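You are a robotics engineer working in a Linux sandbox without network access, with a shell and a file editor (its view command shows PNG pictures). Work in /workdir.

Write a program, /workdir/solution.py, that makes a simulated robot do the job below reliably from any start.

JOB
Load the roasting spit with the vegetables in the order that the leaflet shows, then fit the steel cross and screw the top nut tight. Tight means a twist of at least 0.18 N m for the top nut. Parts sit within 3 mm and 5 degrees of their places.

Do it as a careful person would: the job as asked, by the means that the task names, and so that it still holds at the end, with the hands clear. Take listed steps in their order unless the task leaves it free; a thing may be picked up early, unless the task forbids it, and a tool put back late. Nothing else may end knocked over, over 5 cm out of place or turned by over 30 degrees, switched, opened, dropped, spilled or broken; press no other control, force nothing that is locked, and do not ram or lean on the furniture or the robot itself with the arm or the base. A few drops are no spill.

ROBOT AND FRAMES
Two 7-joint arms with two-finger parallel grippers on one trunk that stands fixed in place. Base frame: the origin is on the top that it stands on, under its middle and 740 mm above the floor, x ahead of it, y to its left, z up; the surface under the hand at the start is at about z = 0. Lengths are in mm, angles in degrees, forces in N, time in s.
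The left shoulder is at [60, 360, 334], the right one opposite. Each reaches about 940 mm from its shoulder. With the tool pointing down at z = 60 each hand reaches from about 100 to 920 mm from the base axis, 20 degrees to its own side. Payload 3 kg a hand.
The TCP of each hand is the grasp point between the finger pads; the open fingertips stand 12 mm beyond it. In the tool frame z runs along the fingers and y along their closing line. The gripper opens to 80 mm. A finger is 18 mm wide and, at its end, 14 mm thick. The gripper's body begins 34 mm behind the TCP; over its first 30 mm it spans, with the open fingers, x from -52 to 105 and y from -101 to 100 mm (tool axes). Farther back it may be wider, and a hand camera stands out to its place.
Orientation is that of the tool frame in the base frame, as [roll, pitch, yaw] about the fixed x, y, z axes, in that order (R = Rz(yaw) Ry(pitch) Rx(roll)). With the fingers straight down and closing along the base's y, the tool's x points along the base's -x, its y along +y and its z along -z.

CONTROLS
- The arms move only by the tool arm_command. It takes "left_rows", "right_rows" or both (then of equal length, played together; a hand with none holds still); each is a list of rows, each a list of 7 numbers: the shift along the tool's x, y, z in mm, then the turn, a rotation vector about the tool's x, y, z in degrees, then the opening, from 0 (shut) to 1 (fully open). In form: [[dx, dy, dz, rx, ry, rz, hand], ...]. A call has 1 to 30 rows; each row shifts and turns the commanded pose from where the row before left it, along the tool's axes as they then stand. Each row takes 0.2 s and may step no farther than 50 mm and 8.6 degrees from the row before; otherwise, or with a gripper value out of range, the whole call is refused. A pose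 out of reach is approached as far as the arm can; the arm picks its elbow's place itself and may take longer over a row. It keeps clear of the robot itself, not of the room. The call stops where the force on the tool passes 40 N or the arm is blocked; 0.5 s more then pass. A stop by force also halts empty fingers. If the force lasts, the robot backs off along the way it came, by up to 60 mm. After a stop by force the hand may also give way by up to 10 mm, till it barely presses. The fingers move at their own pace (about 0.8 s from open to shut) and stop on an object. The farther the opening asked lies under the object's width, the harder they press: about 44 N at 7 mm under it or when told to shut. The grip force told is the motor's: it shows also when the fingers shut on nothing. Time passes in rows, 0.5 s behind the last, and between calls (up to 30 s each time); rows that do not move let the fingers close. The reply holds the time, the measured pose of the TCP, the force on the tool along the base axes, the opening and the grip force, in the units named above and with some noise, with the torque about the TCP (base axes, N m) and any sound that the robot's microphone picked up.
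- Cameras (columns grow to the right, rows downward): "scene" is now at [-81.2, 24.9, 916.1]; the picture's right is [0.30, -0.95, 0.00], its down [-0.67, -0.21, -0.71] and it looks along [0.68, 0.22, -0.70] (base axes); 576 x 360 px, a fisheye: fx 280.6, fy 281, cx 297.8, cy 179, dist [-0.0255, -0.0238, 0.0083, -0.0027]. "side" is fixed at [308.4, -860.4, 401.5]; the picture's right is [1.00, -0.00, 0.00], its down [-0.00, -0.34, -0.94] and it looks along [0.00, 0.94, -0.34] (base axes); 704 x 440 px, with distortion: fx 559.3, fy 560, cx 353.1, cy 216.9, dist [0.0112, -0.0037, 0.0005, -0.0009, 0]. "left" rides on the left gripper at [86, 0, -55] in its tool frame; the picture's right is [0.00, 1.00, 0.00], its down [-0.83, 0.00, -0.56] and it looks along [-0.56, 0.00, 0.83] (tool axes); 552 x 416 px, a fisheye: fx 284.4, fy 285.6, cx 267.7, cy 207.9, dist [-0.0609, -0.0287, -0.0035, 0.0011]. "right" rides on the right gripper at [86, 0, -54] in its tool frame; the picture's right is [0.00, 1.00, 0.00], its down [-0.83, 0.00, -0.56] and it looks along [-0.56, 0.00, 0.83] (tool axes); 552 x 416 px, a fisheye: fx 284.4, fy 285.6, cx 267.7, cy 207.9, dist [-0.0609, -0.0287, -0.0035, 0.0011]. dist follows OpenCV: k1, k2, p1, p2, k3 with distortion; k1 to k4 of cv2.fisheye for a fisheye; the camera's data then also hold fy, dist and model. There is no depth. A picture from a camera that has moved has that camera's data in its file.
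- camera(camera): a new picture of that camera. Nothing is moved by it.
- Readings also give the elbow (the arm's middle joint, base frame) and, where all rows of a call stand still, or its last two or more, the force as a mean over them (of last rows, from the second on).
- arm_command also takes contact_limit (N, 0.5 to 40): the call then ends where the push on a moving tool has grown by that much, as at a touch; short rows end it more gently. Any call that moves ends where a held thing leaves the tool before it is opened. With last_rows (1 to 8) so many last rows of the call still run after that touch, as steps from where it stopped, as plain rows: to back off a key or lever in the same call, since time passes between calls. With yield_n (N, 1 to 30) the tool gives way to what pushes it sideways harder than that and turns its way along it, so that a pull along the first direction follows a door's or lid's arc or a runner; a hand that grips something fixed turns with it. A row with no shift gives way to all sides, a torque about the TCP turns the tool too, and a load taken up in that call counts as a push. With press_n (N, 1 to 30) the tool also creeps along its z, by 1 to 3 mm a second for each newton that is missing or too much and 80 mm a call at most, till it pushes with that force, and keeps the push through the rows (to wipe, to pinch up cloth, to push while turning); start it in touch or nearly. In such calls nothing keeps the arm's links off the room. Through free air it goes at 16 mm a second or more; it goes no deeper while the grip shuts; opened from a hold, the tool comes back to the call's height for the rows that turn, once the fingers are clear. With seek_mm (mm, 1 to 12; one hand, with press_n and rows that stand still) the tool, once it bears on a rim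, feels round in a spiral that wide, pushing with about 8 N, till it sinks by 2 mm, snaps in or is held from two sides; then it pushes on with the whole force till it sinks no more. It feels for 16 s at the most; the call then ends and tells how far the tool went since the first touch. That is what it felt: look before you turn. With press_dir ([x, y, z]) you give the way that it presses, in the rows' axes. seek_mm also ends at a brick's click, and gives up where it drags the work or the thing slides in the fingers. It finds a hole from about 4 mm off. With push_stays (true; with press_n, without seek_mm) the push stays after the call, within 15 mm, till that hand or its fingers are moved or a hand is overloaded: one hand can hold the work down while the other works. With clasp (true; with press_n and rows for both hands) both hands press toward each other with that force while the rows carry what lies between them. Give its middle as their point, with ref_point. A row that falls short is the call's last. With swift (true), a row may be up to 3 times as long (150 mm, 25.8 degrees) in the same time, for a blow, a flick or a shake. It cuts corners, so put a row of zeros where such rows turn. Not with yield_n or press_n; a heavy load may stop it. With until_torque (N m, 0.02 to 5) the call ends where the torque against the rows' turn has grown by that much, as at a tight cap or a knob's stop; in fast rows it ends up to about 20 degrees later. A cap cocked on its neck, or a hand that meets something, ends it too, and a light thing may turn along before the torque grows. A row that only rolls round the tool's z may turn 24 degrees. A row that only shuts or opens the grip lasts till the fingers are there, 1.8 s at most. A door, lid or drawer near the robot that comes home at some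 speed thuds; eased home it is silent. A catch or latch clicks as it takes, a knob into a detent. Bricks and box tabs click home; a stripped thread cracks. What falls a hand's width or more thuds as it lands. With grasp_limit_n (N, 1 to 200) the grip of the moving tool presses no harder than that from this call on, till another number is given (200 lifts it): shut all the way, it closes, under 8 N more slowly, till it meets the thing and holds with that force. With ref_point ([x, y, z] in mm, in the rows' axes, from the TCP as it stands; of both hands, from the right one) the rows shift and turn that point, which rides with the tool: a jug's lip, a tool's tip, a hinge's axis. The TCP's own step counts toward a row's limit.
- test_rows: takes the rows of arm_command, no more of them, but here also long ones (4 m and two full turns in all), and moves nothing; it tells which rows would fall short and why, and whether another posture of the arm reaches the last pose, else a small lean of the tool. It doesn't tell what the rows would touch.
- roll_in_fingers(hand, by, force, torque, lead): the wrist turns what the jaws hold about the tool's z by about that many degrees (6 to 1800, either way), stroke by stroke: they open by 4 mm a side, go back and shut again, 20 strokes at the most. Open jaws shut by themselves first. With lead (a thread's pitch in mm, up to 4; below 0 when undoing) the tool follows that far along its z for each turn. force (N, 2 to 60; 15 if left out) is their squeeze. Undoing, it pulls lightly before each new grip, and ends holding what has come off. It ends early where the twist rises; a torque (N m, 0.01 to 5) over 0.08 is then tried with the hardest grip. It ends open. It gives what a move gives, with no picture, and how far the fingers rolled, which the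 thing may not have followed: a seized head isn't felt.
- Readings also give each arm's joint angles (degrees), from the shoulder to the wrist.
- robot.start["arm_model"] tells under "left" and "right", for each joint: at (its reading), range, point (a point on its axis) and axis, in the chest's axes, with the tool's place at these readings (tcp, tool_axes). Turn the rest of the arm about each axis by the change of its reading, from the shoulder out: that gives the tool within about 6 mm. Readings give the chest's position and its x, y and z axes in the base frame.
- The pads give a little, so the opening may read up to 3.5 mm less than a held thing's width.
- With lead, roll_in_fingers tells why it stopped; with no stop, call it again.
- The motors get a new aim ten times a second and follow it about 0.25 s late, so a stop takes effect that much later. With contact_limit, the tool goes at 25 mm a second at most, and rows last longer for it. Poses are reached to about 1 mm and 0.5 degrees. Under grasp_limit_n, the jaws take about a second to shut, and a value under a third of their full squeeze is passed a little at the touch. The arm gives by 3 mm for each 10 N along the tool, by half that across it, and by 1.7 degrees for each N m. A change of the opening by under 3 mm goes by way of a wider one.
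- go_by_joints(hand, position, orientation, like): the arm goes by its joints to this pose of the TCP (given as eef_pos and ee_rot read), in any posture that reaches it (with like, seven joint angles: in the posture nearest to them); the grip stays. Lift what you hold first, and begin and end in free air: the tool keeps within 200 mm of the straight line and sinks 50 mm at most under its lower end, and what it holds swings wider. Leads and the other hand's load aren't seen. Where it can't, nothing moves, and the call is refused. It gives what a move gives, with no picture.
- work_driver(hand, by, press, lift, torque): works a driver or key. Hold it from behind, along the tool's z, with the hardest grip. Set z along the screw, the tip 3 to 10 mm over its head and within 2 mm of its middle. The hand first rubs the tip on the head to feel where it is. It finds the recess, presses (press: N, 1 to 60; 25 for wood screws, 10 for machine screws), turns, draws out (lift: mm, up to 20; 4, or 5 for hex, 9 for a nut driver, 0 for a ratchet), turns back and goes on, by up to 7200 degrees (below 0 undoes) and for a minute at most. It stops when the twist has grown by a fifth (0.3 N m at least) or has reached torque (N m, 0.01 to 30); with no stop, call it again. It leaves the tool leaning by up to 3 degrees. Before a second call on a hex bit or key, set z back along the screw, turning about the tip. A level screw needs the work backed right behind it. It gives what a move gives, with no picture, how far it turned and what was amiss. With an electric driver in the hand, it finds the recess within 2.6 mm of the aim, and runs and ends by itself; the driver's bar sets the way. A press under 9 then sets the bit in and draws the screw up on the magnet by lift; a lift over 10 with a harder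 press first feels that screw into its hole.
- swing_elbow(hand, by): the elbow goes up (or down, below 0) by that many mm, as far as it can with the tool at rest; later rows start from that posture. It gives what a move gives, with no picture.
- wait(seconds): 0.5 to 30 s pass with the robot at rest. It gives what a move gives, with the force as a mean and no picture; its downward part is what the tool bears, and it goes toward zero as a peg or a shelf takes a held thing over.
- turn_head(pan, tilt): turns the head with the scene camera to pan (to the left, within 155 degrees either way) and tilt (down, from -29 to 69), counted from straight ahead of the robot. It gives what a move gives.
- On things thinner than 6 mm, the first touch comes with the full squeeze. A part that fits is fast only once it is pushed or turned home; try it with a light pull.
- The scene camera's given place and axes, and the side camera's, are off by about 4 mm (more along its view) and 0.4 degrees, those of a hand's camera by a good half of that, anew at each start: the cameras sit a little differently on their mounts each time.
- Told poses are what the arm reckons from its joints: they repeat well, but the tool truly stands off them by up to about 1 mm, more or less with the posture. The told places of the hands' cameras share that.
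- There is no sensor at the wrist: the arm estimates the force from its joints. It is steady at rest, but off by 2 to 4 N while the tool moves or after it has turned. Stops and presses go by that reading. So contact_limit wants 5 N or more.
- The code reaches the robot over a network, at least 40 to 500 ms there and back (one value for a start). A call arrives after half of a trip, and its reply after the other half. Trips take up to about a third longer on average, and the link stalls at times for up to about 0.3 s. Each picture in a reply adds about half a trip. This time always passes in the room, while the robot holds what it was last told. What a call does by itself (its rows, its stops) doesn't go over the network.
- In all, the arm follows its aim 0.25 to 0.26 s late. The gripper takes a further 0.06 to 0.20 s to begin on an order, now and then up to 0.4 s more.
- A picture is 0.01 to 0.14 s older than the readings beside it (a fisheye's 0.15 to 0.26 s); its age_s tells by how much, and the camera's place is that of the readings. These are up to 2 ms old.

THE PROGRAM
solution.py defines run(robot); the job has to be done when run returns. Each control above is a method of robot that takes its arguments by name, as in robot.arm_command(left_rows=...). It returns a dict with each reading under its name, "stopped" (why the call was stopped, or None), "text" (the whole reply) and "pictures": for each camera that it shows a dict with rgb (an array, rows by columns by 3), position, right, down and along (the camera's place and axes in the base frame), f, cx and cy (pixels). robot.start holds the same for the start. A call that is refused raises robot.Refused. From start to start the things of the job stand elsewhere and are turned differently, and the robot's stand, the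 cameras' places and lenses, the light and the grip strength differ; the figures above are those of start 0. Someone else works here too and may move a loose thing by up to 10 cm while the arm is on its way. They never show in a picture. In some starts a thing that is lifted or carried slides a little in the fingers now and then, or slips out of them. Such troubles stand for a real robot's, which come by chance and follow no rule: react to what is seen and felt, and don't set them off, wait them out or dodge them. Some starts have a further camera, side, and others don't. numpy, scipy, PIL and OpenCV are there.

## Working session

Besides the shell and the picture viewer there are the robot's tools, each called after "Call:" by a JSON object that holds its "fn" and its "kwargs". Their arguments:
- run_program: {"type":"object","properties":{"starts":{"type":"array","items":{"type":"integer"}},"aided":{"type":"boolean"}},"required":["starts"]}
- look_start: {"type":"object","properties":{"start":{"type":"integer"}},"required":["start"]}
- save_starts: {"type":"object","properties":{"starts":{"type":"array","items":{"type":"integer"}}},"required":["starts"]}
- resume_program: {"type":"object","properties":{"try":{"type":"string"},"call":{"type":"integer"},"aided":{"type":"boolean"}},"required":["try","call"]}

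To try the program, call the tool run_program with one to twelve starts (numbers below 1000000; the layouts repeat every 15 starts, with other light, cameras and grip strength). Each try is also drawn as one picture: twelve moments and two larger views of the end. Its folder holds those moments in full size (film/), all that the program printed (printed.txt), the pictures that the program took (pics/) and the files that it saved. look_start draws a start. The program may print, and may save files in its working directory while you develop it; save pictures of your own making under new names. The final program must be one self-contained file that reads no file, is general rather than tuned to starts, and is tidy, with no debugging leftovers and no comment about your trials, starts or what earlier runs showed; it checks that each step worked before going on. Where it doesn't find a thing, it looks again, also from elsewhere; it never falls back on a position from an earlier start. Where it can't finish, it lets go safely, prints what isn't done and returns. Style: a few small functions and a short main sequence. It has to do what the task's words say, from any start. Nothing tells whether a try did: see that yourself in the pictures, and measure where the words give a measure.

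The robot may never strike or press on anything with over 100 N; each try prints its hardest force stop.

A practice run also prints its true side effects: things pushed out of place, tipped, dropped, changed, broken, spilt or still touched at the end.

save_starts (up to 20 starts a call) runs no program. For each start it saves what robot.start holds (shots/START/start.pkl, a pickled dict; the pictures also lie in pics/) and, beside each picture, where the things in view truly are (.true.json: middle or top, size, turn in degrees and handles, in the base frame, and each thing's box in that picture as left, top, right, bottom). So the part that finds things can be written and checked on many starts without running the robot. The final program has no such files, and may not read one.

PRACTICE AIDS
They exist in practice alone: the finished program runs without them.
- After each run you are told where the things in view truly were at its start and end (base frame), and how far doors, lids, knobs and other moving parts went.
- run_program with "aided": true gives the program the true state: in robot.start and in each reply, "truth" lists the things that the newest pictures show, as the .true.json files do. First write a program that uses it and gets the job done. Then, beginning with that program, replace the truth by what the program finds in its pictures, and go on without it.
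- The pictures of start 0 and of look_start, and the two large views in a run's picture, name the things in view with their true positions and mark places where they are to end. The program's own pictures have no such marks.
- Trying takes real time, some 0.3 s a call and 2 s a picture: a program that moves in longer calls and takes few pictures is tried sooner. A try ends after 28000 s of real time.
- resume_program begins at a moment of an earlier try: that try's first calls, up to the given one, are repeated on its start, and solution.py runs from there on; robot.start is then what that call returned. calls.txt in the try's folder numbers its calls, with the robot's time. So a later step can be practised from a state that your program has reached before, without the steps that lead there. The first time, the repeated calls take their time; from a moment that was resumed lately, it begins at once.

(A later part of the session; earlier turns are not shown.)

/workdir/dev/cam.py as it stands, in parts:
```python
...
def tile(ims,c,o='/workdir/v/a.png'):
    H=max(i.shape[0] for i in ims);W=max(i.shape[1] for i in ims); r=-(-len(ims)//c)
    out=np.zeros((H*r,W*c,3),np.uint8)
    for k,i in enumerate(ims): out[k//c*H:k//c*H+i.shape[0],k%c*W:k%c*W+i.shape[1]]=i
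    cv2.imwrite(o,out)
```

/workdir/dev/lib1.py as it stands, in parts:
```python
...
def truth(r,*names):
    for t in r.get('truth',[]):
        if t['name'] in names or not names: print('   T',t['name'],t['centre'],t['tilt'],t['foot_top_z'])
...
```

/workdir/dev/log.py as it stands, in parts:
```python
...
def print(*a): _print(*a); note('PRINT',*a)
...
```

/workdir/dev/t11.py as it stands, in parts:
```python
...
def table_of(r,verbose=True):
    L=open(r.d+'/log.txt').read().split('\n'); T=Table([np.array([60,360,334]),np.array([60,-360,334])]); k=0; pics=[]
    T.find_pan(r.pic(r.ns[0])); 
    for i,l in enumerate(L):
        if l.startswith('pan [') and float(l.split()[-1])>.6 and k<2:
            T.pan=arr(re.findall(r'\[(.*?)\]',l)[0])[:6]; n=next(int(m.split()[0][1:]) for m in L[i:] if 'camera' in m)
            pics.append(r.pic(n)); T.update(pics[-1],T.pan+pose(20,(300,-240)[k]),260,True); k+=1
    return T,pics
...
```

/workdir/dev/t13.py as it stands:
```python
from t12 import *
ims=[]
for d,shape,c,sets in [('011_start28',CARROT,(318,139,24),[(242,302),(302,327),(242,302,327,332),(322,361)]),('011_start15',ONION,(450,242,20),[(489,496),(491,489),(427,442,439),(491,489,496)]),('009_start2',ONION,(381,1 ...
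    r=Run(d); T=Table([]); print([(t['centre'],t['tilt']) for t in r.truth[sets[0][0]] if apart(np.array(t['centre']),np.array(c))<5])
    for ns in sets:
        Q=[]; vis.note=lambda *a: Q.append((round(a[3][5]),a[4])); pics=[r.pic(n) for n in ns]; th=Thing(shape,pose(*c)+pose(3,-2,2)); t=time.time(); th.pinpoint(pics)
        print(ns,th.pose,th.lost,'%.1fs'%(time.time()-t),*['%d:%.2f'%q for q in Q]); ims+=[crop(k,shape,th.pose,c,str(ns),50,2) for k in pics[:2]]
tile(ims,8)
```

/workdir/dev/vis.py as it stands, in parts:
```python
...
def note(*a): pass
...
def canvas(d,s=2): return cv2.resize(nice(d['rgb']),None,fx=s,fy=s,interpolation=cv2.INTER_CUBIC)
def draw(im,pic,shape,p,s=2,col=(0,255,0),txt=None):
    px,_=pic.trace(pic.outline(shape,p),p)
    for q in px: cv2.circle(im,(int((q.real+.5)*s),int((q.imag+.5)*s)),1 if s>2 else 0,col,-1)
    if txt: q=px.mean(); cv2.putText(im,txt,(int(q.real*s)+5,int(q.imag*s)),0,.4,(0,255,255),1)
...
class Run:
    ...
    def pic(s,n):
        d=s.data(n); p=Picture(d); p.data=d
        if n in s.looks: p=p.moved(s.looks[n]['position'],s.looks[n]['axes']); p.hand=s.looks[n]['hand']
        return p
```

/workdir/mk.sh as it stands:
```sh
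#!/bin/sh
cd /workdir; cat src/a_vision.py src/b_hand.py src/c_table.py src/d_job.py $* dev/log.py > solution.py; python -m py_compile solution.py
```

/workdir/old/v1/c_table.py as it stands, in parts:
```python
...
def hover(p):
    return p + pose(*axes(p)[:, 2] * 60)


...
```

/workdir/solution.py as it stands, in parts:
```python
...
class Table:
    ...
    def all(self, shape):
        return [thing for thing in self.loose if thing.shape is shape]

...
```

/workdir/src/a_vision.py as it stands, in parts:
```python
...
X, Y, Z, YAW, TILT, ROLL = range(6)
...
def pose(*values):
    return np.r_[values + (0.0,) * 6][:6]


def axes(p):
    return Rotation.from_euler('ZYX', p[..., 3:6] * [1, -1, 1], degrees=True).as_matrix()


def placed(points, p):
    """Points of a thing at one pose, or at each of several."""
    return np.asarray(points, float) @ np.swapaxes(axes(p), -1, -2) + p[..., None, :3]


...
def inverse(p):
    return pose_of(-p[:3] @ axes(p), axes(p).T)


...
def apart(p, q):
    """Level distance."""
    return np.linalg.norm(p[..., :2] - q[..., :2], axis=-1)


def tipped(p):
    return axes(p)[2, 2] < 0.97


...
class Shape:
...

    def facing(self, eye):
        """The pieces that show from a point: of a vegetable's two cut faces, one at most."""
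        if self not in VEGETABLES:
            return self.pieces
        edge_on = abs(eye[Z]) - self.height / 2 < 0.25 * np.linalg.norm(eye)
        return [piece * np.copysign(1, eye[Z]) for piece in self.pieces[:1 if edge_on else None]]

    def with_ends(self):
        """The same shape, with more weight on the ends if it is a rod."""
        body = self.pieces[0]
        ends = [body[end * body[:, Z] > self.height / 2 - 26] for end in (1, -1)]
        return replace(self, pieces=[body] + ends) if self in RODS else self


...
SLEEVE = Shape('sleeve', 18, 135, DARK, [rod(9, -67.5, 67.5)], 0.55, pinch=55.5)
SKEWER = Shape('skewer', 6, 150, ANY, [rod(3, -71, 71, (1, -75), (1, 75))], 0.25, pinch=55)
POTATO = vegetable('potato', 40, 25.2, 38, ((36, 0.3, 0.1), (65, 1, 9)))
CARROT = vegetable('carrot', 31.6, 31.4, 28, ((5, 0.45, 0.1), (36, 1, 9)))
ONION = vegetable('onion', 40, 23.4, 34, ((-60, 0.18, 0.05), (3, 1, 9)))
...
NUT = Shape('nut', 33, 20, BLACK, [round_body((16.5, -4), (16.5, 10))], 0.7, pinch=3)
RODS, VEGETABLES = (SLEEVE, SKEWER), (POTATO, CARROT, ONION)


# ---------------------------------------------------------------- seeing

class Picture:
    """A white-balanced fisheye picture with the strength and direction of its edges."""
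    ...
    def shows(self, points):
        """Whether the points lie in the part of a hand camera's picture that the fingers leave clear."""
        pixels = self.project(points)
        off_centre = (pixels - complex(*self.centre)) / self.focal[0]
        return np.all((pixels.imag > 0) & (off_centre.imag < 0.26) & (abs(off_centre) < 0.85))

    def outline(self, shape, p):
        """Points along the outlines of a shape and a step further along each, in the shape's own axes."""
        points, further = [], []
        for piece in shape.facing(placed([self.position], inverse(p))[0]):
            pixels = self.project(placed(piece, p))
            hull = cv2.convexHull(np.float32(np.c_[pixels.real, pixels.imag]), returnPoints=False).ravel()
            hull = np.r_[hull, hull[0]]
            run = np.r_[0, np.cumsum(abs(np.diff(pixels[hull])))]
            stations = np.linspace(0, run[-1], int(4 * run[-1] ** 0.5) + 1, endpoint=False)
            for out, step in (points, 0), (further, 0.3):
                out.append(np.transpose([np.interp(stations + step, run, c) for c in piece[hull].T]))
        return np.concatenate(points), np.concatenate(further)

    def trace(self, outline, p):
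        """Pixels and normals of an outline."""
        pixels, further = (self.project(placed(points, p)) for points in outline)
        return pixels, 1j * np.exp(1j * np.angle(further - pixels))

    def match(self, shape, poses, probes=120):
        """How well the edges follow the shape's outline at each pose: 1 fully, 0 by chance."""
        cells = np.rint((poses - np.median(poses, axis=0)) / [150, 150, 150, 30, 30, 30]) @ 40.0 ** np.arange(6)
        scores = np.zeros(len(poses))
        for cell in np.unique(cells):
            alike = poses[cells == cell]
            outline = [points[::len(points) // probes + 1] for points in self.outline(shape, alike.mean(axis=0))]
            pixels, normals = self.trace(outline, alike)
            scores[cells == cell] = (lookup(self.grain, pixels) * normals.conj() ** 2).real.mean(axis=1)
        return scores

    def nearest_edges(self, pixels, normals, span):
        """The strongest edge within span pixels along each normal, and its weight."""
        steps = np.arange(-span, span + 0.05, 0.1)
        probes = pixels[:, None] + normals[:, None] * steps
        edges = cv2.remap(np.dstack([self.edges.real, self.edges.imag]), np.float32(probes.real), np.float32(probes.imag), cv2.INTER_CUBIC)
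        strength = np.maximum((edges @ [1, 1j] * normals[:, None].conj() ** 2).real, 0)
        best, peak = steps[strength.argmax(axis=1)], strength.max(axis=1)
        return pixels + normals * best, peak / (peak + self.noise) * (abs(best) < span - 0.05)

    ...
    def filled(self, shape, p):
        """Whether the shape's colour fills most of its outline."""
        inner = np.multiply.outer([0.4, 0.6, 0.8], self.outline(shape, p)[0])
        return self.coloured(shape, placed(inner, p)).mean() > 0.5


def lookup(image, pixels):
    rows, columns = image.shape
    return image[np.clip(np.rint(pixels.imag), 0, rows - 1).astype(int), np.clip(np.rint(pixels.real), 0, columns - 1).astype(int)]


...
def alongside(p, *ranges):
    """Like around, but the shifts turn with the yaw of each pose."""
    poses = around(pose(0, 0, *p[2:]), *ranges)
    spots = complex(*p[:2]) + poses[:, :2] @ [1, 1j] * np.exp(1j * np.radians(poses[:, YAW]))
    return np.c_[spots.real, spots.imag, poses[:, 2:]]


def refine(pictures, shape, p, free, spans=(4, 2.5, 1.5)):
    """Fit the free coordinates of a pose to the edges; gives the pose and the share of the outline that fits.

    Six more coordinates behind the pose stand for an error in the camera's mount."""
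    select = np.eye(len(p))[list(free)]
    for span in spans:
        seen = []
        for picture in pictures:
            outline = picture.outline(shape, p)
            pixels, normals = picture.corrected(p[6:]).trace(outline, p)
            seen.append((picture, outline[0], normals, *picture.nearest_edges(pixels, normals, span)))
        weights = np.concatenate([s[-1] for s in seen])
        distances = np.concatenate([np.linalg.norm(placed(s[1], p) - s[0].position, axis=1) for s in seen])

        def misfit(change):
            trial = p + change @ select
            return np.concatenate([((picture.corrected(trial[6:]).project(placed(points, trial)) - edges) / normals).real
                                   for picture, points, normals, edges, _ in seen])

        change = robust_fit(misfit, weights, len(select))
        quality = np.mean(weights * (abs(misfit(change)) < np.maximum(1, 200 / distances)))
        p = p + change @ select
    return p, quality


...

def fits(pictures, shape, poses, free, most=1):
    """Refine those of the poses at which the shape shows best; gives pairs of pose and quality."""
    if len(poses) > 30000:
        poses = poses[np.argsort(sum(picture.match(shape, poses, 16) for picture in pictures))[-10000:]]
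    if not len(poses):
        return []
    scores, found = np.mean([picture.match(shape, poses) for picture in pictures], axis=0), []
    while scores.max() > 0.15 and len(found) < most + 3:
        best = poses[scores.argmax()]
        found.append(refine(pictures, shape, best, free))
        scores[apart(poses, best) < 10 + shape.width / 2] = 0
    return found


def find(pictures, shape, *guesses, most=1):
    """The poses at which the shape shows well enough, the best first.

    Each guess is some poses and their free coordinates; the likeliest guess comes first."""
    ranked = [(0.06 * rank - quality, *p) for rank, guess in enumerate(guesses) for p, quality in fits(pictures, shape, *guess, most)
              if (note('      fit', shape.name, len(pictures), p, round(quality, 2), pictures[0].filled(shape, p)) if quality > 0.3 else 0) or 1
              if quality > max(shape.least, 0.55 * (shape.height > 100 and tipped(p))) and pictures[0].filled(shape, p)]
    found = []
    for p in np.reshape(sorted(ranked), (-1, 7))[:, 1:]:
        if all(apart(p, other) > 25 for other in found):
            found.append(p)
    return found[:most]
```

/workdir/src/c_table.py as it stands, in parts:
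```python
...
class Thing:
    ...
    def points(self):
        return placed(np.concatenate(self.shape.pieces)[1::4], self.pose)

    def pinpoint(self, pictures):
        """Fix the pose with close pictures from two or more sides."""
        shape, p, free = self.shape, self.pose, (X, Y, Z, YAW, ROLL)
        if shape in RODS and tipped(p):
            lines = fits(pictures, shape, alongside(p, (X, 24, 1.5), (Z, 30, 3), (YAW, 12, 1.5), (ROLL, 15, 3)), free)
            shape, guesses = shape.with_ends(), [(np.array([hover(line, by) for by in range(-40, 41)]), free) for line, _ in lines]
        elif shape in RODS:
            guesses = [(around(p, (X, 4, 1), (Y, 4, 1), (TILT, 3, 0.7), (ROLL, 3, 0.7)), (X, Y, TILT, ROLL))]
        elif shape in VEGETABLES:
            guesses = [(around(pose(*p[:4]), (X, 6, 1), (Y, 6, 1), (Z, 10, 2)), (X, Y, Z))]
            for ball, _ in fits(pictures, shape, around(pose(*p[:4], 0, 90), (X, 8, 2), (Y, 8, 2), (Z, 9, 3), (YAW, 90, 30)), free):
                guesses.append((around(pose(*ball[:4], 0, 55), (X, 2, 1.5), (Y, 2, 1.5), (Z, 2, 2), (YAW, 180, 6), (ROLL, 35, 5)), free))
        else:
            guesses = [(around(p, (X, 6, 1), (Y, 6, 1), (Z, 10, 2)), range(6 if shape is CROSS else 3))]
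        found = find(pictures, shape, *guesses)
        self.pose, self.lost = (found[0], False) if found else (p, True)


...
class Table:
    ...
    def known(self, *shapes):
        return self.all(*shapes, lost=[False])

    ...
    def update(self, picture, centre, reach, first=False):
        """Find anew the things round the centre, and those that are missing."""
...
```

View /workdir/v/a.png

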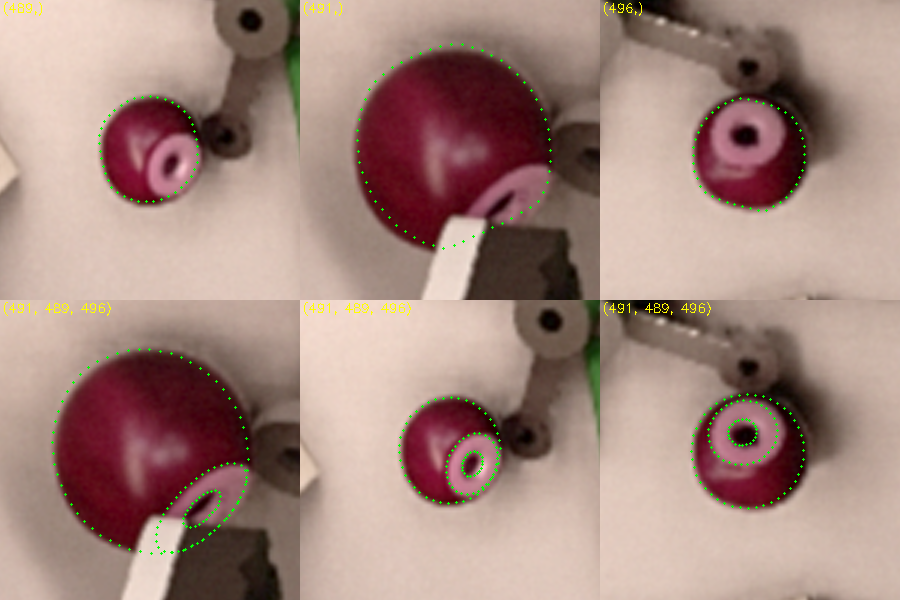

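```bash
cd /workdir && python - <<'E'
p='src/a_vision.py'; s=open(p).read()
a=s.index('    def facing('); b=s.index('    def with_ends(')
s=s[:a]+s[b:]
s=s.replace('''    def outline(self, shape, p):''','''    def facing(self, shape, p):
        """The pieces of a shape that show, and how much they tell: a vegetable shows one cut face at most."""
        if shape not in VEGETABLES:
            return shape.pieces, 1
        eye = (self.position - p[:3]) @ axes(p)
        if abs(eye[Z]) - shape.height / 2 < 0.25 * np.linalg.norm(eye):
            return shape.pieces[:1], 0.8
        return [piece * np.sign(eye[Z]) for piece in shape.pieces], 1

    def outline(self, shape, p):''')
s=s.replace("shape.facing(placed([self.position], inverse(p))[0])","self.facing(shape, p)[0]")
s=s.replace('''            outline = [points[::len(points) // probes + 1] for points in self.outline(shape, alike.mean(axis=0))]
            pixels, normals = self.trace(outline, alike)
            scores[cells == cell] = (lookup(self.grain, pixels) * normals.conj() ** 2).real.mean(axis=1)
''','''            usual = alike.mean(axis=0)
            pixels, normals = self.trace([points[::len(points) // probes + 1] for points in self.outline(shape, usual)], alike)
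            scores[cells == cell] = (lookup(self.grain, pixels) * normals.conj() ** 2).real.mean(axis=1) * self.facing(shape, usual)[1]
''')
s=s.replace('''        p = p + change @ select
    return p, quality
''','''        p = p + change @ select
    return p, quality * np.mean([picture.facing(shape, p)[1] for picture in pictures])
''')
open(p,'w').write(s)
E
python dev/t13.py; python dev/t12.py | cut -c1-60
cat > dev/t14.py <<'E'
from t12 import *
ims=[]
for d in 0,1,3,4:
    r=Run('010_start%d'%d); T,_=table_of(r); ns=r.ns[-9:]
    TR=[t for t in r.truth[ns[0]] if t['name'] in('skewer','post sleeve')]
    print(d,[(t['name'][-6:],t['centre'],t['tilt']) for t in TR if t['tilt']>9])
    for th in T.all(*RODS): th.lost=True
    vis.note=lambda *a: print(*a) if a[1] in('skewer','sleeve') and a[3][5]>45 and a[4]>.45 else 0
    k=r.pic(ns[0]); t=time.time(); T.update(k,T.pan+pose(20,-240),260); print('%.0fs'%(time.time()-t)); im=canvas(k.data,2)
    for th in T.known(*RODS):
        draw(im,k,th.shape,th.pose,2)
        if tipped(th.pose):
            pics=[q for q in map(r.pic,ns[3:7]) if q.shows(th.pose[None,:3])]; t=time.time(); th.pinpoint(pics or [k]); print('   ->',th.pose,th.lost,len(pics),'%.0fs'%(time.time()-t))
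            if not th.lost: draw(im,k,th.shape,th.pose,2,(0,0,255))
    ims.append(im[50:550,250:850])
tile(ims,2)
E
python dev/t14.py
```

```text
[([318.0, 139.0, 23.0], 90)]
(242, 302) [318.34 138.86  24.62 183.79   0.    93.56] False 0.9s 94:0.66
(302, 327) [ 318.33  138.93   24.03 -174.71    0.     92.75] False 0.9s 93:0.63
(242, 302, 327, 332) [318.45 138.71  24.33   4.36   0.    85.75] False 2.1s 86:0.63
(322, 361) [319.34 139.76  23.52   5.68   0.    89.19] False 0.9s 0:0.48 89:0.64
[([450.0, 242.0, 19.0], 128)]
(489, 496) [ 450.15  241.32   20.98 -110.59    0.     53.76] False 1.0s 0:0.51 54:0.72
(491, 489) [ 449.35  241.     21.75 -109.18    0.     52.86] False 1.0s 0:0.48 53:0.63
(427, 442, 439) [ 441.06  249.13   21.4  -105.87    0.     52.24] False 1.3s 52:0.74
(491, 489, 496) [ 449.77  241.57   21.33 -109.24    0.     53.16] False 1.4s 0:0.46 53:0.66
[([381.0, 130.0, 27.0], 90)]
(157, 155) [ 383.65  128.16   25.92 -221.66    0.     89.27] False 1.1s 0:0.38 89:0.53
[([227.0, 229.0, 26.0], 90)]
(240, 238) [227.85 229.67  27.94 -59.41   0.    91.22] False 1.1s 0:0.37 91:0.66
(260, 258) [226.87 229.02  27.78 -61.46   0.    90.25] False 0.9s 0:0.30 90:0.62
(280, 278) [227.19 229.16  27.2  118.41   0.    90.  ] False 0.9s 90:0.66
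(300, 298) [227.88 228.91  27.1  -59.81   0.    90.17] False 0.9s 0:0.31 90:0.70
(238, 258, 278, 298) [227.31 229.14  27.13 -61.38   0.    87.93] False 2.0s 88:0.75
011_start28 242 carrot standing 0.31 lying 0.64 [318.8  138.
011_start28 262 carrot standing 0.29 lying 0.30 [316.95 136.
011_start28 302 carrot standing 0.32 lying 0.65 [318.52 138.
011_start28 322 carrot standing 0.58 lying 0.63 [319.31 140.
011_start28 327 carrot standing 0.30 lying 0.57 [318.08 139.
011_start28 332 carrot standing 0.35 lying 0.49 [318.32 139.
011_start28 361 carrot standing 0.40 lying 0.66 [319.3  139.
011_start15 427 onion standing 0.34 lying 0.56 [440.89 249.2
011_start15 439 onion standing 0.00 lying 0.62 [441.64 249.0
011_start15 442 onion standing 0.44 lying 0.64 [441.75 249.7
011_start15 489 onion standing 0.51 lying 0.58 [450.72 240.8
011_start15 496 onion standing 0.47 lying 0.55 [452.   240.9
009_start2 155 onion standing 0.40 lying 0.59 [381.68 129.4 
009_start2 157 onion standing 0.30 lying 0.53 [382.37 129.33
009_start2 716 onion standing 0.31 lying 0.32 [380.38 135.97
009_start2 238 potato standing 0.28 lying 0.67 [227.76 229.1
009_start2 240 potato standing 0.48 lying 0.71 [227.92 229.7
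009_start2 258 potato standing 0.27 lying 0.70 [226.81 229.0
009_start2 260 potato standing 0.34 lying 0.57 [226.97 228.6
009_start2 278 potato standing 0.29 lying 0.69 [226.97 228.9
009_start2 280 potato standing 0.38 lying 0.69 [227.96 228.5
009_start2 298 potato standing 0.26 lying 0.71 [227.71 229.2
009_start2 300 potato standing 0.39 lying 0.77 [228.61 228.7
0 [('sleeve', [603.0, -315.0, 9.0], 90), ('skewer', [345.0, -310.0, 23.0], 106), ('skewer', [339.0, -307.0, 3.0], 90)]
      fit sleeve 1 [ 595.45 -306.55    9.     39.03    0.     90.  ] 0.49 True
      fit skewer 1 [ 348.72 -313.67    3.     88.06    0.     90.  ] 0.7 True
      fit skewer 1 [ 361.93 -313.84    3.     87.79    0.     90.  ] 0.55 True
      fit skewer 1 [ 330.37 -312.76    3.     87.99    0.     90.  ] 0.56 True
      fit skewer 1 [ 378.77 -314.47    3.     88.02    0.     90.  ] 0.52 True
      fit skewer 1 [ 469.06 -348.42    3.      0.89    0.     90.  ] 0.46 True
11s
   -> [ 348.72 -313.67    3.     88.06    0.     90.  ] True 4 6s
1 [('skewer', [308.0, -341.0, 3.0], 90)]
      fit sleeve 1 [ 367.29 -290.98    9.     -6.91    0.     90.  ] 0.49 False
      fit skewer 1 [ 316.06 -332.31    3.    -47.11    0.     90.  ] 0.73 True
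      fit skewer 1 [ 304.05 -343.86    3.    -46.81    0.     90.  ] 0.7 True
      fit skewer 1 [ 326.01 -322.97    3.    -47.1     0.     90.  ] 0.68 True
9s
      fit skewer 4 [ 308.6  -340.57   -2.29  -46.2     0.     93.96] 0.57 True
      fit skewer 4 [ 321.28 -328.57   -0.8   -45.86    0.     94.02] 0.46 True
      fit skewer 4 [ 302.71 -346.57   -1.34  -46.26    0.     91.88] 0.53 True
   -> [ 308.6  -340.57   -2.29  -46.2     0.     93.96] False 4 5s
3 [('sleeve', [491.0, -354.0, 28.0], 107), ('skewer', [322.0, -286.0, 3.0], 90), ('skewer', [420.0, -260.0, 37.0], 90)]
      fit sleeve 1 [ 505.   -360.47    9.    -79.9     0.     90.  ] 0.71 True
      fit sleeve 1 [ 463.05 -367.99    9.    -79.78    0.     90.  ] 0.63 True
      fit sleeve 1 [ 486.16 -363.85    9.    -79.93    0.     90.  ] 0.64 True
      fit sleeve 1 [ 527.08 -356.31    9.    -79.62    0.     90.  ] 0.56 True
      fit skewer 1 [ 433.15 -268.61    3.      8.61    0.     90.  ] 0.78 True
      fit skewer 1 [ 437.28 -295.22    3.      9.65    0.     90.  ] 0.67 True
      fit skewer 1 [ 430.03 -248.45    3.      8.22    0.     90.  ] 0.67 True
      fit skewer 1 [ 379.99 -325.41    3.      8.49    0.     90.  ] 0.87 True
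10s
      fit sleeve 3 [ 490.93 -355.39   28.56  -86.64    0.     72.48] 0.82 True
      fit sleeve 3 [ 510.06 -354.31   22.44  -86.6     0.     72.21] 0.59 True
      fit sleeve 3 [ 470.24 -356.66   34.91  -86.59    0.     72.98] 0.59 True
      fit sleeve 3 [ 532.66 -351.89   17.26  -85.26    0.     74.75] 0.49 True
   -> [ 490.93 -355.39   28.56  -86.64    0.     72.48] False 3 3s
      fit skewer 3 [ 420.52 -260.98   41.79   11.55    0.     96.05] 0.71 True
      fit skewer 3 [ 423.58 -278.82   41.11   11.15    0.     95.17] 0.7 True
      fit skewer 3 [ 417.17 -240.47   42.34   12.21    0.     98.19] 0.55 True
      fit skewer 3 [ 425.81 -290.95   40.23   12.5     0.     97.89] 0.61 True
   -> [ 420.52 -260.98   41.79   11.55    0.     96.05] False 3 3s
      fit skewer 4 [ 371.52 -286.26   16.61    9.73    0.     98.29] 0.56 True
      fit skewer 4 [ 375.07 -301.8     9.95    9.26    0.     95.55] 0.62 True
      fit skewer 4 [ 377.97 -315.5     5.29    8.99    0.     93.39] 0.63 True
      fit skewer 4 [ 379.54 -325.96    5.74   10.12    0.     98.38] 0.58 True
      fit skewer 4 [ 384.08 -314.93  -22.11    3.64    0.     70.92] 0.5 True
      fit skewer 4 [ 384.77 -326.83  -18.35    4.68    0.     72.95] 0.46 True
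   -> [ 377.97 -315.5     5.29    8.99    0.     93.39] False 4 4s
      fit skewer 3 [ 427.63 -275.92   29.03   16.72    0.    109.27] 0.5 True
      fit skewer 3 [ 424.74 -262.62   31.17   15.83    0.    107.75] 0.46 True
      fit skewer 3 [ 426.52 -288.3    37.85   15.32    0.    103.44] 0.64 True
      fit skewer 3 [ 435.45 -315.86   28.48   16.14    0.    104.71] 0.55 True
   -> [ 426.52 -288.3    37.85   15.32    0.    103.44] False 3 3s
4 [('sleeve', [488.0, -194.0, 9.0], 90), ('skewer', [346.0, -171.0, 23.0], 106), ('skewer', [352.0, -233.0, 24.0], 107)]
      fit sleeve 1 [ 488.09 -194.13    9.      4.15    0.     90.  ] 0.98 True
      fit sleeve 1 [ 485.7  -166.07    9.      4.79    0.     90.  ] 0.77 True
      fit sleeve 1 [ 483.64 -145.85    9.      5.54    0.     90.  ] 0.65 True
      fit sleeve 1 [ 480.61 -111.84    9.      5.57    0.     90.  ] 0.66 False
      fit skewer 1 [ 365.5  -226.89    3.    -67.14    0.     90.  ] 0.71 True
      fit skewer 1 [ 502.8  -169.3     3.      4.41    0.     90.  ] 0.49 True
      fit skewer 1 [ 354.73 -234.28    3.    -64.35    0.     90.  ] 0.6 True
      fit skewer 1 [ 501.53 -153.83    3.      4.65    0.     90.  ] 0.51 True
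      fit skewer 1 [ 356.82 -164.03    3.    -77.53    0.     90.  ] 0.6 True
      fit skewer 1 [ 384.14 -218.97    3.    -67.16    0.     90.  ] 0.62 True
8s
      fit sleeve 2 [ 488.54 -193.16    6.05    4.46    0.     91.42] 0.87 True
      fit sleeve 2 [ 488.76 -167.78   -2.69    5.09    0.     93.67] 0.62 True
      fit sleeve 2 [ 491.38 -215.02    0.71    3.14    0.     85.96] 0.56 True
      fit sleeve 2 [ 487.28 -153.69   -0.68    5.45    0.     95.41] 0.55 True
   -> [ 488.54 -193.16    6.05    4.46    0.     91.42] False 2 2s
   -> [ 365.5  -226.89    3.    -67.14    0.     90.  ] True 4 4s
      fit skewer 4 [ 344.93 -169.2    15.78  -78.56    0.    100.86] 0.5 True
      fit skewer 4 [ 345.68 -164.72    7.85  -75.02    0.     94.38] 0.46 True
   -> [ 356.82 -164.03    3.    -77.53    0.     90.  ] True 4 5s
```

View /workdir/v/a.png

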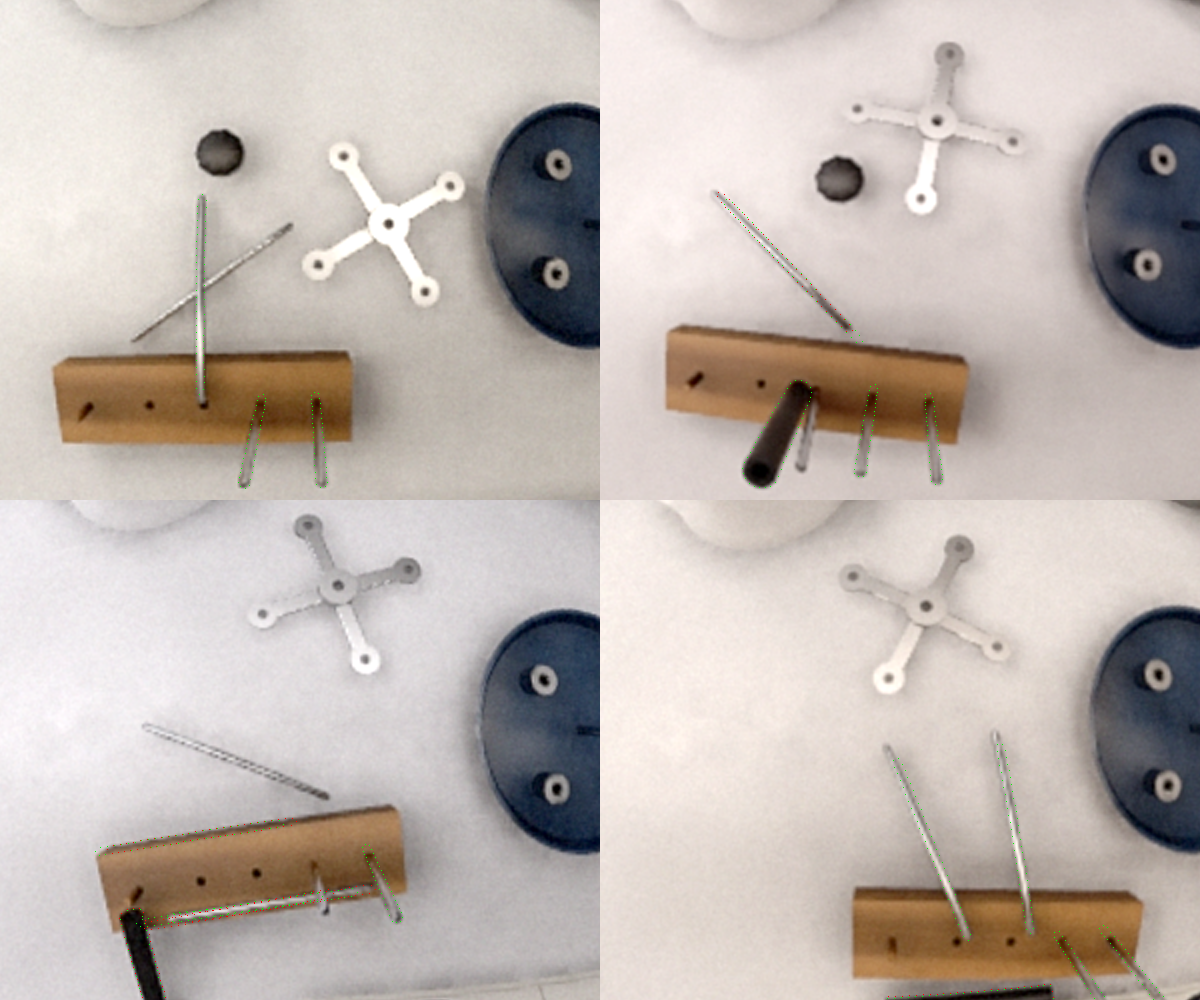

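```bash
cd /workdir && python - <<'E'
p='src/a_vision.py'; s=open(p).read()
a=s.index('    def match('); b=s.index('    def nearest_edges(')
s=s[:a]+'''    def follows(self, outline, poses, probes):
        """How well the edges follow an outline at each pose: 1 fully, 0 by chance."""
        pixels, normals = self.trace(outline[:, ::outline.shape[1] // probes + 1], poses)
        return (lookup(self.grain, pixels) * normals.conj() ** 2).real.sum(axis=1) / max(pixels.shape[1], 1)

    def match(self, shape, poses, probes=120):
        """How well the shape shows at each pose. The edges of a fallen rod must not run on past its ends."""
        cells = np.rint((poses - np.median(poses, axis=0)) / [150, 150, 150, 30, 30, 30]) @ 40.0 ** np.arange(6)
        scores = np.zeros(len(poses))
        for cell in cells == np.unique(cells)[:, None]:
            usual = poses[cell].mean(axis=0)
            outline = self.outline(shape, usual)
            scores[cell] = self.follows(outline, poses[cell], probes) * self.facing(shape, usual)[1]
            if fallen_rod(shape, usual):
                ends = outline[:, abs(abs(outline[0, :, Z]) - shape.height / 2 + 22) < 14]
                scores[cell] -= np.maximum(self.follows(ends + np.sign(ends) * [0, 0, 40], poses[cell], probes), 0)
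        return scores

'''+s[b:]
s=s.replace("return np.concatenate(points), np.concatenate(further)","return np.array([np.concatenate(points), np.concatenate(further)])")
s=s.replace('''RODS, VEGETABLES = (SLEEVE, SKEWER), (POTATO, CARROT, ONION)
''','''RODS, VEGETABLES = (SLEEVE, SKEWER), (POTATO, CARROT, ONION)


def fallen_rod(shape, p):
    return shape in RODS and tipped(p)
''')
a=s.index('def fits('); b=s.index('def find(')
s=s[:a]+'''def fits(pictures, shape, poses, free, most=1):
    """Refine those of the poses at which the shape shows best; gives pairs of pose and quality."""
    def match(some, probes=120):
        return np.mean([picture.match(shape, some, probes) for picture in pictures], axis=0)

    if len(poses) > 30000:
        poses = poses[np.argsort(match(poses, 16))[-10000:]]
    scores, found = match(poses) if len(poses) else [0], []
    while np.max(scores) > 0.15 and len(found) < most + 3:
        best = poses[scores.argmax()]
        p, quality = refine(pictures, shape, best, free)
        if fallen_rod(shape, best): note('R',shape.name,len(pictures),best,round(scores.max(),2),p,quality.round(2),match(p[None]))
        found.append((best, scores.max()) if fallen_rod(shape, best) else (p, quality))
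        scores[apart(poses, best) < (50 if fallen_rod(shape, best) else 10 + shape.width / 2)] = 0
    return found


'''+s[b:]
s=s.replace("if quality > max(shape.least, 0.55 * (shape.height > 100 and tipped(p))) and","if quality > (0.45 if fallen_rod(shape, p) else shape.least) and")
s=s.replace("(note('      fit', shape.name, len(pictures), p, round(quality, 2), pictures[0].filled(shape, p)) if quality > 0.3 else 0)","(note('      fit', shape.name, len(pictures), p, round(quality, 2), pictures[0].filled(shape, p)) if quality > 0.3 and not fallen_rod(shape,p) else 0)")
open(p,'w').write(s)
p='src/c_table.py'; s=open(p).read()
s=s.replace('''            lines = fits(pictures, shape, alongside(p, (X, 24, 1.5), (Z, 30, 3), (YAW, 12, 1.5), (ROLL, 15, 3)), free)
            shape, guesses = shape.with_ends(), [(np.array([hover(line, by) for by in range(-40, 41)]), free) for line, _ in lines]
''','''            lines = fits(pictures, shape, alongside(pose(*p[:2], 27, p[YAW], 0, 90), (X, 24, 2), (Z, 24, 3), (YAW, 12, 2), (ROLL, 21, 3)), free)
            guesses = [(alongside(line, (X, 2, 1), (Y, 24, 3), (Z, 8, 2), (YAW, 1, 1), (ROLL, 3, 1.5)), free) for line, _ in lines]
''')
open(p,'w').write(s)
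E
sed -i 's/a\[4\]>.45/a[4]>.35/' dev/t14.py; python dev/t14.py
```

```text
0 [('sleeve', [603.0, -315.0, 9.0], 90), ('skewer', [345.0, -310.0, 23.0], 106), ('skewer', [339.0, -307.0, 3.0], 90)]
R sleeve 1 [220.24  67.67   9.   -32.5    0.    90.  ] 0.43 [219.15  66.3    9.   -37.02   0.    90.  ] 0.38 [0.21]
R sleeve 1 [ 595.75 -307.38    9.     37.5     0.     90.  ] 0.41 [ 595.45 -306.55    9.     39.03    0.     90.  ] 0.49 [0.37]
R sleeve 1 [335.77  62.59  21.    42.5    0.    90.  ] 0.38 [336.01  64.91  21.    43.65   0.    90.  ] 0.36 [0.3]
R sleeve 1 [ 388.3 -234.2    9.     0.     0.    90. ] 0.36 [ 387.91 -235.37    9.      0.5     0.     90.  ] 0.44 [0.36]
R skewer 1 [ 347.55 -314.23    3.     87.5     0.     90.  ] 0.78 [ 348.72 -313.67    3.     88.06    0.     90.  ] 0.7 [0.78]
R skewer 1 [55.01  0.83  3.   -2.5   0.   90.  ] 0.54 [49.03  1.92  3.   -4.49  0.   90.  ] 0.31 [0.42]
R skewer 1 [206.75  76.27   3.   -32.5    0.    90.  ] 0.52 [209.18  75.59   3.   -32.09   0.    90.  ] 0.37 [0.52]
R skewer 1 [ 467.25 -369.51    3.     -2.5     0.     90.  ] 0.49 [ 469.44 -370.27    3.      0.98    0.     90.  ] 0.44 [0.31]
R skewer 1 [183.15  17.2    3.    -5.     0.    90.  ] 0.49 [183.06  17.39   3.    -4.33   0.    90.  ] 0.24 [0.48]
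R skewer 1 [ 534.49 -111.94    3.      2.5     0.     90.  ] 0.47 [ 536.76 -112.46    3.      4.05    0.     90.  ] 0.46 [0.37]
R skewer 1 [ 392.27 -351.32    3.      7.5     0.     90.  ] 0.47 [ 393.63 -352.87    3.      4.38    0.     90.  ] 0.39 [0.36]
16s
R skewer 4 [ 347.45 -310.24   24.     91.5     0.     72.  ] 0.69 [ 347.71 -311.19   17.44   91.12    0.     69.99] 0.49 [0.65]
R skewer 4 [ 344.45 -310.31   24.     91.5     0.     73.5 ] 0.71 [ 342.59 -311.69   18.39   90.78    0.     67.89] 0.45 [0.59]
   -> [ 344.45 -310.31   24.     91.5     0.     73.5 ] False 4 7s
R skewer 1 [62.9   2.15 12.    9.5   0.   72.  ] 0.5 [61.57  2.15 13.03 10.28  0.   73.36] 0.28 [0.45]
R skewer 1 [60.72 13.94  8.   10.5   0.   72.  ] 0.52 [57.54 14.93 10.64 10.1   0.   70.62] 0.32 [0.41]
   -> [60.72 13.94  8.   10.5   0.   72.  ] False 1 2s
1 [('skewer', [308.0, -341.0, 3.0], 90)]
R sleeve 1 [ 460.04 -356.22    9.     65.      0.     90.  ] 0.45 [ 463.83 -354.64    9.     65.47    0.     90.  ] 0.44 [0.23]
R sleeve 1 [206.59  36.46  21.   -40.     0.    90.  ] 0.43 [205.63  38.03  21.   -40.35   0.    90.  ] 0.39 [0.49]
R sleeve 1 [ 363.12 -351.55    9.      7.5     0.     90.  ] 0.42 [ 362.75 -355.29    9.      7.39    0.     90.  ] 0.3 [0.42]
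R sleeve 1 [329.38  53.5   21.    30.     0.    90.  ] 0.39 [329.16  52.83  21.    31.59   0.    90.  ] 0.36 [0.33]
R skewer 1 [ 312.1  -334.48    3.    -47.5     0.     90.  ] 0.66 [ 312.82 -335.41    3.    -47.02    0.     90.  ] 0.71 [0.67]
R skewer 1 [52.5   2.46  3.   -2.5   0.   90.  ] 0.65 [47.67  2.74  3.   -1.51  0.   90.  ] 0.36 [0.51]
R skewer 1 [ 363.1 -344.2    3.     0.     0.    90. ] 0.55 [ 364.19 -344.74    3.     -2.69    0.     90.  ] 0.39 [0.37]
R skewer 1 [197.42  55.31   3.   -35.     0.    90.  ] 0.54 [195.67  56.71   3.   -36.54   0.    90.  ] 0.34 [0.55]
R skewer 1 [169.74  -6.15   3.    -7.5    0.    90.  ] 0.53 [169.38  -6.09   3.    -8.83   0.    90.  ] 0.27 [0.49]
R skewer 1 [193.09 -78.9   15.    35.     0.    90.  ] 0.5 [194.73 -78.33  15.    35.82   0.    90.  ] 0.28 [0.46]
R skewer 1 [ 238.62 -111.74   15.     65.      0.     90.  ] 0.5 [ 239.26 -109.9    15.     65.11    0.     90.  ] 0.25 [0.44]
15s
R skewer 4 [ 312.1  -334.48    3.    -47.5     0.     93.  ] 0.63 [ 311.65 -337.86   -2.35  -46.05    0.     94.81] 0.54 [0.63]
R skewer 4 [ 308.43 -339.33    1.    -46.5     0.     93.  ] 0.72 [ 308.48 -341.03   -1.39  -46.08    0.     92.54] 0.55 [0.64]
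   -> [ 308.43 -339.33    1.    -46.5     0.     93.  ] False 4 7s
R skewer 1 [66.31  4.77 21.    9.5   0.   75.  ] 0.57 [63.87  5.16 22.84  7.75  0.   74.08] 0.26 [0.44]
R skewer 1 [63.8   7.36 17.   10.5   0.   73.5 ] 0.58 [63.25  7.67 17.47  7.47  0.   71.55] 0.16 [0.44]
   -> [63.8   7.36 17.   10.5   0.   73.5 ] False 1 2s
3 [('sleeve', [491.0, -354.0, 28.0], 107), ('skewer', [322.0, -286.0, 3.0], 90), ('skewer', [420.0, -260.0, 37.0], 90)]
R sleeve 1 [ 505.14 -360.41    9.    -80.      0.     90.  ] 0.64 [ 505.   -360.47    9.    -79.9     0.     90.  ] 0.71 [0.62]
R sleeve 1 [ 455.02 -370.93    9.    -75.      0.     90.  ] 0.49 [ 454.08 -372.67    9.    -75.74    0.     90.  ] 0.43 [0.45]
R sleeve 1 [217.75  44.13  21.   -35.     0.    90.  ] 0.41 [219.21  43.57  21.   -37.33   0.    90.  ] 0.37 [0.33]
R sleeve 1 [ 410.72 -255.65   43.      7.5     0.     90.  ] 0.36 [ 410.73 -254.55   43.      4.33    0.     90.  ] 0.44 [0.32]
R skewer 1 [ 432.63 -268.9     3.      7.5     0.     90.  ] 0.67 [ 433.01 -268.02    3.      8.59    0.     90.  ] 0.81 [0.73]
R skewer 1 [ 375.58 -319.95    3.     12.5     0.     90.  ] 0.63 [ 376.21 -319.7     3.     11.54    0.     90.  ] 0.41 [0.47]
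R skewer 1 [ 474.1  -380.31    3.    -75.      0.     90.  ] 0.59 [ 475.08 -381.46    3.    -78.86    0.     90.  ] 0.51 [0.43]
R skewer 1 [ 357.64 -192.82    3.     12.5     0.     90.  ] 0.56 [ 360.69 -194.45    3.      8.35    0.     90.  ] 0.69 [0.38]
R skewer 1 [53.5  2.9  3.   0.   0.  90. ] 0.51 [51.67  2.93  3.   -5.34  0.   90.  ] 0.3 [0.47]
R skewer 1 [ 368.14 -266.47    3.      2.5     0.     90.  ] 0.49 [ 368.15 -264.94    3.      5.21    0.     90.  ] 0.42 [0.21]
R skewer 1 [208.19  62.89   3.   -30.     0.    90.  ] 0.49 [208.64  62.32   3.   -30.78   0.    90.  ] 0.28 [0.45]
15s
R sleeve 3 [ 504.86 -356.42   21.    -86.      0.     69.  ] 0.68 [ 503.65 -354.73   24.49  -86.63    0.     72.39] 0.78 [0.46]
R sleeve 3 [ 492.82 -356.26   27.    -86.      0.     72.  ] 0.85 [ 490.88 -355.42   28.6   -86.67    0.     72.52] 0.94 [0.82]
   -> [ 492.82 -356.26   27.    -86.      0.     72.  ] False 3 4s
R skewer 4 [ 359.62 -192.52    9.      8.5     0.    102.  ] 0.53 [ 359.98 -194.86    7.77   10.46    0.    101.34] 0.46 [0.38]
R skewer 4 [ 361.29 -210.47   11.      8.5     0.    100.5 ] 0.57 [ 362.82 -214.38    7.85   10.14    0.     99.7 ] 0.57 [0.37]
   -> [ 361.29 -210.47   11.      8.5     0.    100.5 ] False 4 6s
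R skewer 4 [ 432.63 -268.9    18.     -0.5     0.     69.  ] 0.67 [ 430.84 -272.02   18.26    1.4     0.     68.96] 0.45 [0.6]
R skewer 4 [ 430.71 -265.85   22.     -1.5     0.     69.  ] 0.69 [ 426.12 -263.83   30.26   -0.4     0.     70.98] 0.6 [0.64]
   -> [ 430.71 -265.85   22.     -1.5     0.     69.  ] False 4 6s
R skewer 3 [ 470.95 -366.67   36.    -77.      0.     84.  ] 0.5 [ 473.59 -368.33   32.65  -77.97    0.     88.78] 0.32 [0.47]
R skewer 3 [ 471.18 -367.65   32.    -77.      0.     87.  ] 0.52 [ 474.97 -368.45   31.41  -78.03    0.     88.44] 0.3 [0.45]
   -> [ 471.18 -367.65   32.    -77.      0.     87.  ] False 3 5s
R skewer 4 [ 377.56 -319.65    6.      8.5     0.     84.  ] 0.57 [ 379.54 -318.47    0.01    7.74    0.     87.06] 0.61 [0.34]
R skewer 4 [ 375.24 -310.9    14.      8.5     0.     82.5 ] 0.67 [ 376.8  -310.24    8.1     6.6     0.     80.66] 0.64 [0.38]
   -> [ 375.24 -310.9    14.      8.5     0.     82.5 ] False 4 6s
4 [('sleeve', [488.0, -194.0, 9.0], 90), ('skewer', [346.0, -171.0, 23.0], 106), ('skewer', [352.0, -233.0, 24.0], 107)]
R sleeve 1 [ 489.2  -193.53    9.      5.      0.     90.  ] 0.9 [ 488.09 -194.13    9.      4.15    0.     90.  ] 0.98 [0.89]
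R sleeve 1 [182.26  42.97   9.   -35.     0.    90.  ] 0.41 [184.2   41.39   9.   -37.07   0.    90.  ] 0.31 [0.33]
R sleeve 1 [ 484.71 -141.45    9.    -12.5     0.     90.  ] 0.38 [ 485.77 -142.36    9.    -11.12    0.     90.  ] 0.29 [0.34]
R sleeve 1 [330.05  37.74  21.    22.5    0.    90.  ] 0.37 [330.38  43.04  21.    24.31   0.    90.  ] 0.33 [0.29]
R skewer 1 [ 369.66 -225.11    3.    -67.5     0.     90.  ] 0.74 [ 365.5  -226.89    3.    -67.14    0.     90.  ] 0.71 [0.75]
R skewer 1 [ 493.19 -166.21    3.     -5.      0.     90.  ] 0.66 [ 492.58 -163.86    3.     -4.45    0.     90.  ] 0.47 [0.56]
R skewer 1 [ 357.04 -163.07    3.    -77.5     0.     90.  ] 0.65 [ 356.82 -164.06    3.    -77.5     0.     90.  ] 0.61 [0.69]
R skewer 1 [179.16  56.99   3.   -30.     0.    90.  ] 0.54 [180.18  56.48   3.   -30.48   0.    90.  ] 0.27 [0.51]
R skewer 1 [51.47 16.99  3.   -5.    0.   90.  ] 0.53 [48.97 17.57  3.   -6.96  0.   90.  ] 0.29 [0.42]
R skewer 1 [ 453.14 -210.89   37.     -5.      0.     90.  ] 0.53 [ 455.51 -209.76   37.     -6.5     0.     90.  ] 0.25 [0.47]
R skewer 1 [346.02  53.16   3.    25.     0.    90.  ] 0.51 [343.66  51.68   3.    24.29   0.    90.  ] 0.33 [0.48]
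12s
R sleeve 2 [ 487.21 -193.71    9.      5.      0.     90.  ] 0.91 [ 489.09 -192.63    3.65    4.76    0.     92.56] 0.96 [0.87]
R sleeve 2 [ 489.2  -193.57    7.      4.      0.     91.5 ] 0.92 [ 489.24 -192.49    2.97    4.92    0.     93.17] 0.96 [0.86]
   -> [ 489.2  -193.57    7.      4.      0.     91.5 ] False 2 2s
R skewer 4 [ 369.66 -225.11   30.    -67.5     0.    108.  ] 0.54 [ 370.6  -223.85   22.96  -67.94    0.    103.94] 0.35 [0.51]
R skewer 4 [ 352.75 -231.37   22.    -66.5     0.    109.5 ] 0.71 [ 351.38 -231.93   16.74  -66.17    0.    108.93] 0.4 [0.64]
   -> [ 352.75 -231.37   22.    -66.5     0.    109.5 ] False 4 5s
R skewer 1 [ 493.19 -166.21    3.      1.      0.     84.  ] 0.64 [ 493.08 -168.18    2.96    2.6     0.     83.71] 0.81 [0.53]
R skewer 1 [ 493.02 -190.23    9.      2.      0.     81.  ] 0.89 [ 492.9  -189.16    9.79    2.1     0.     81.55] 0.92 [0.88]
   -> [ 493.02 -190.23    9.      2.      0.     81.  ] False 1 1s
```

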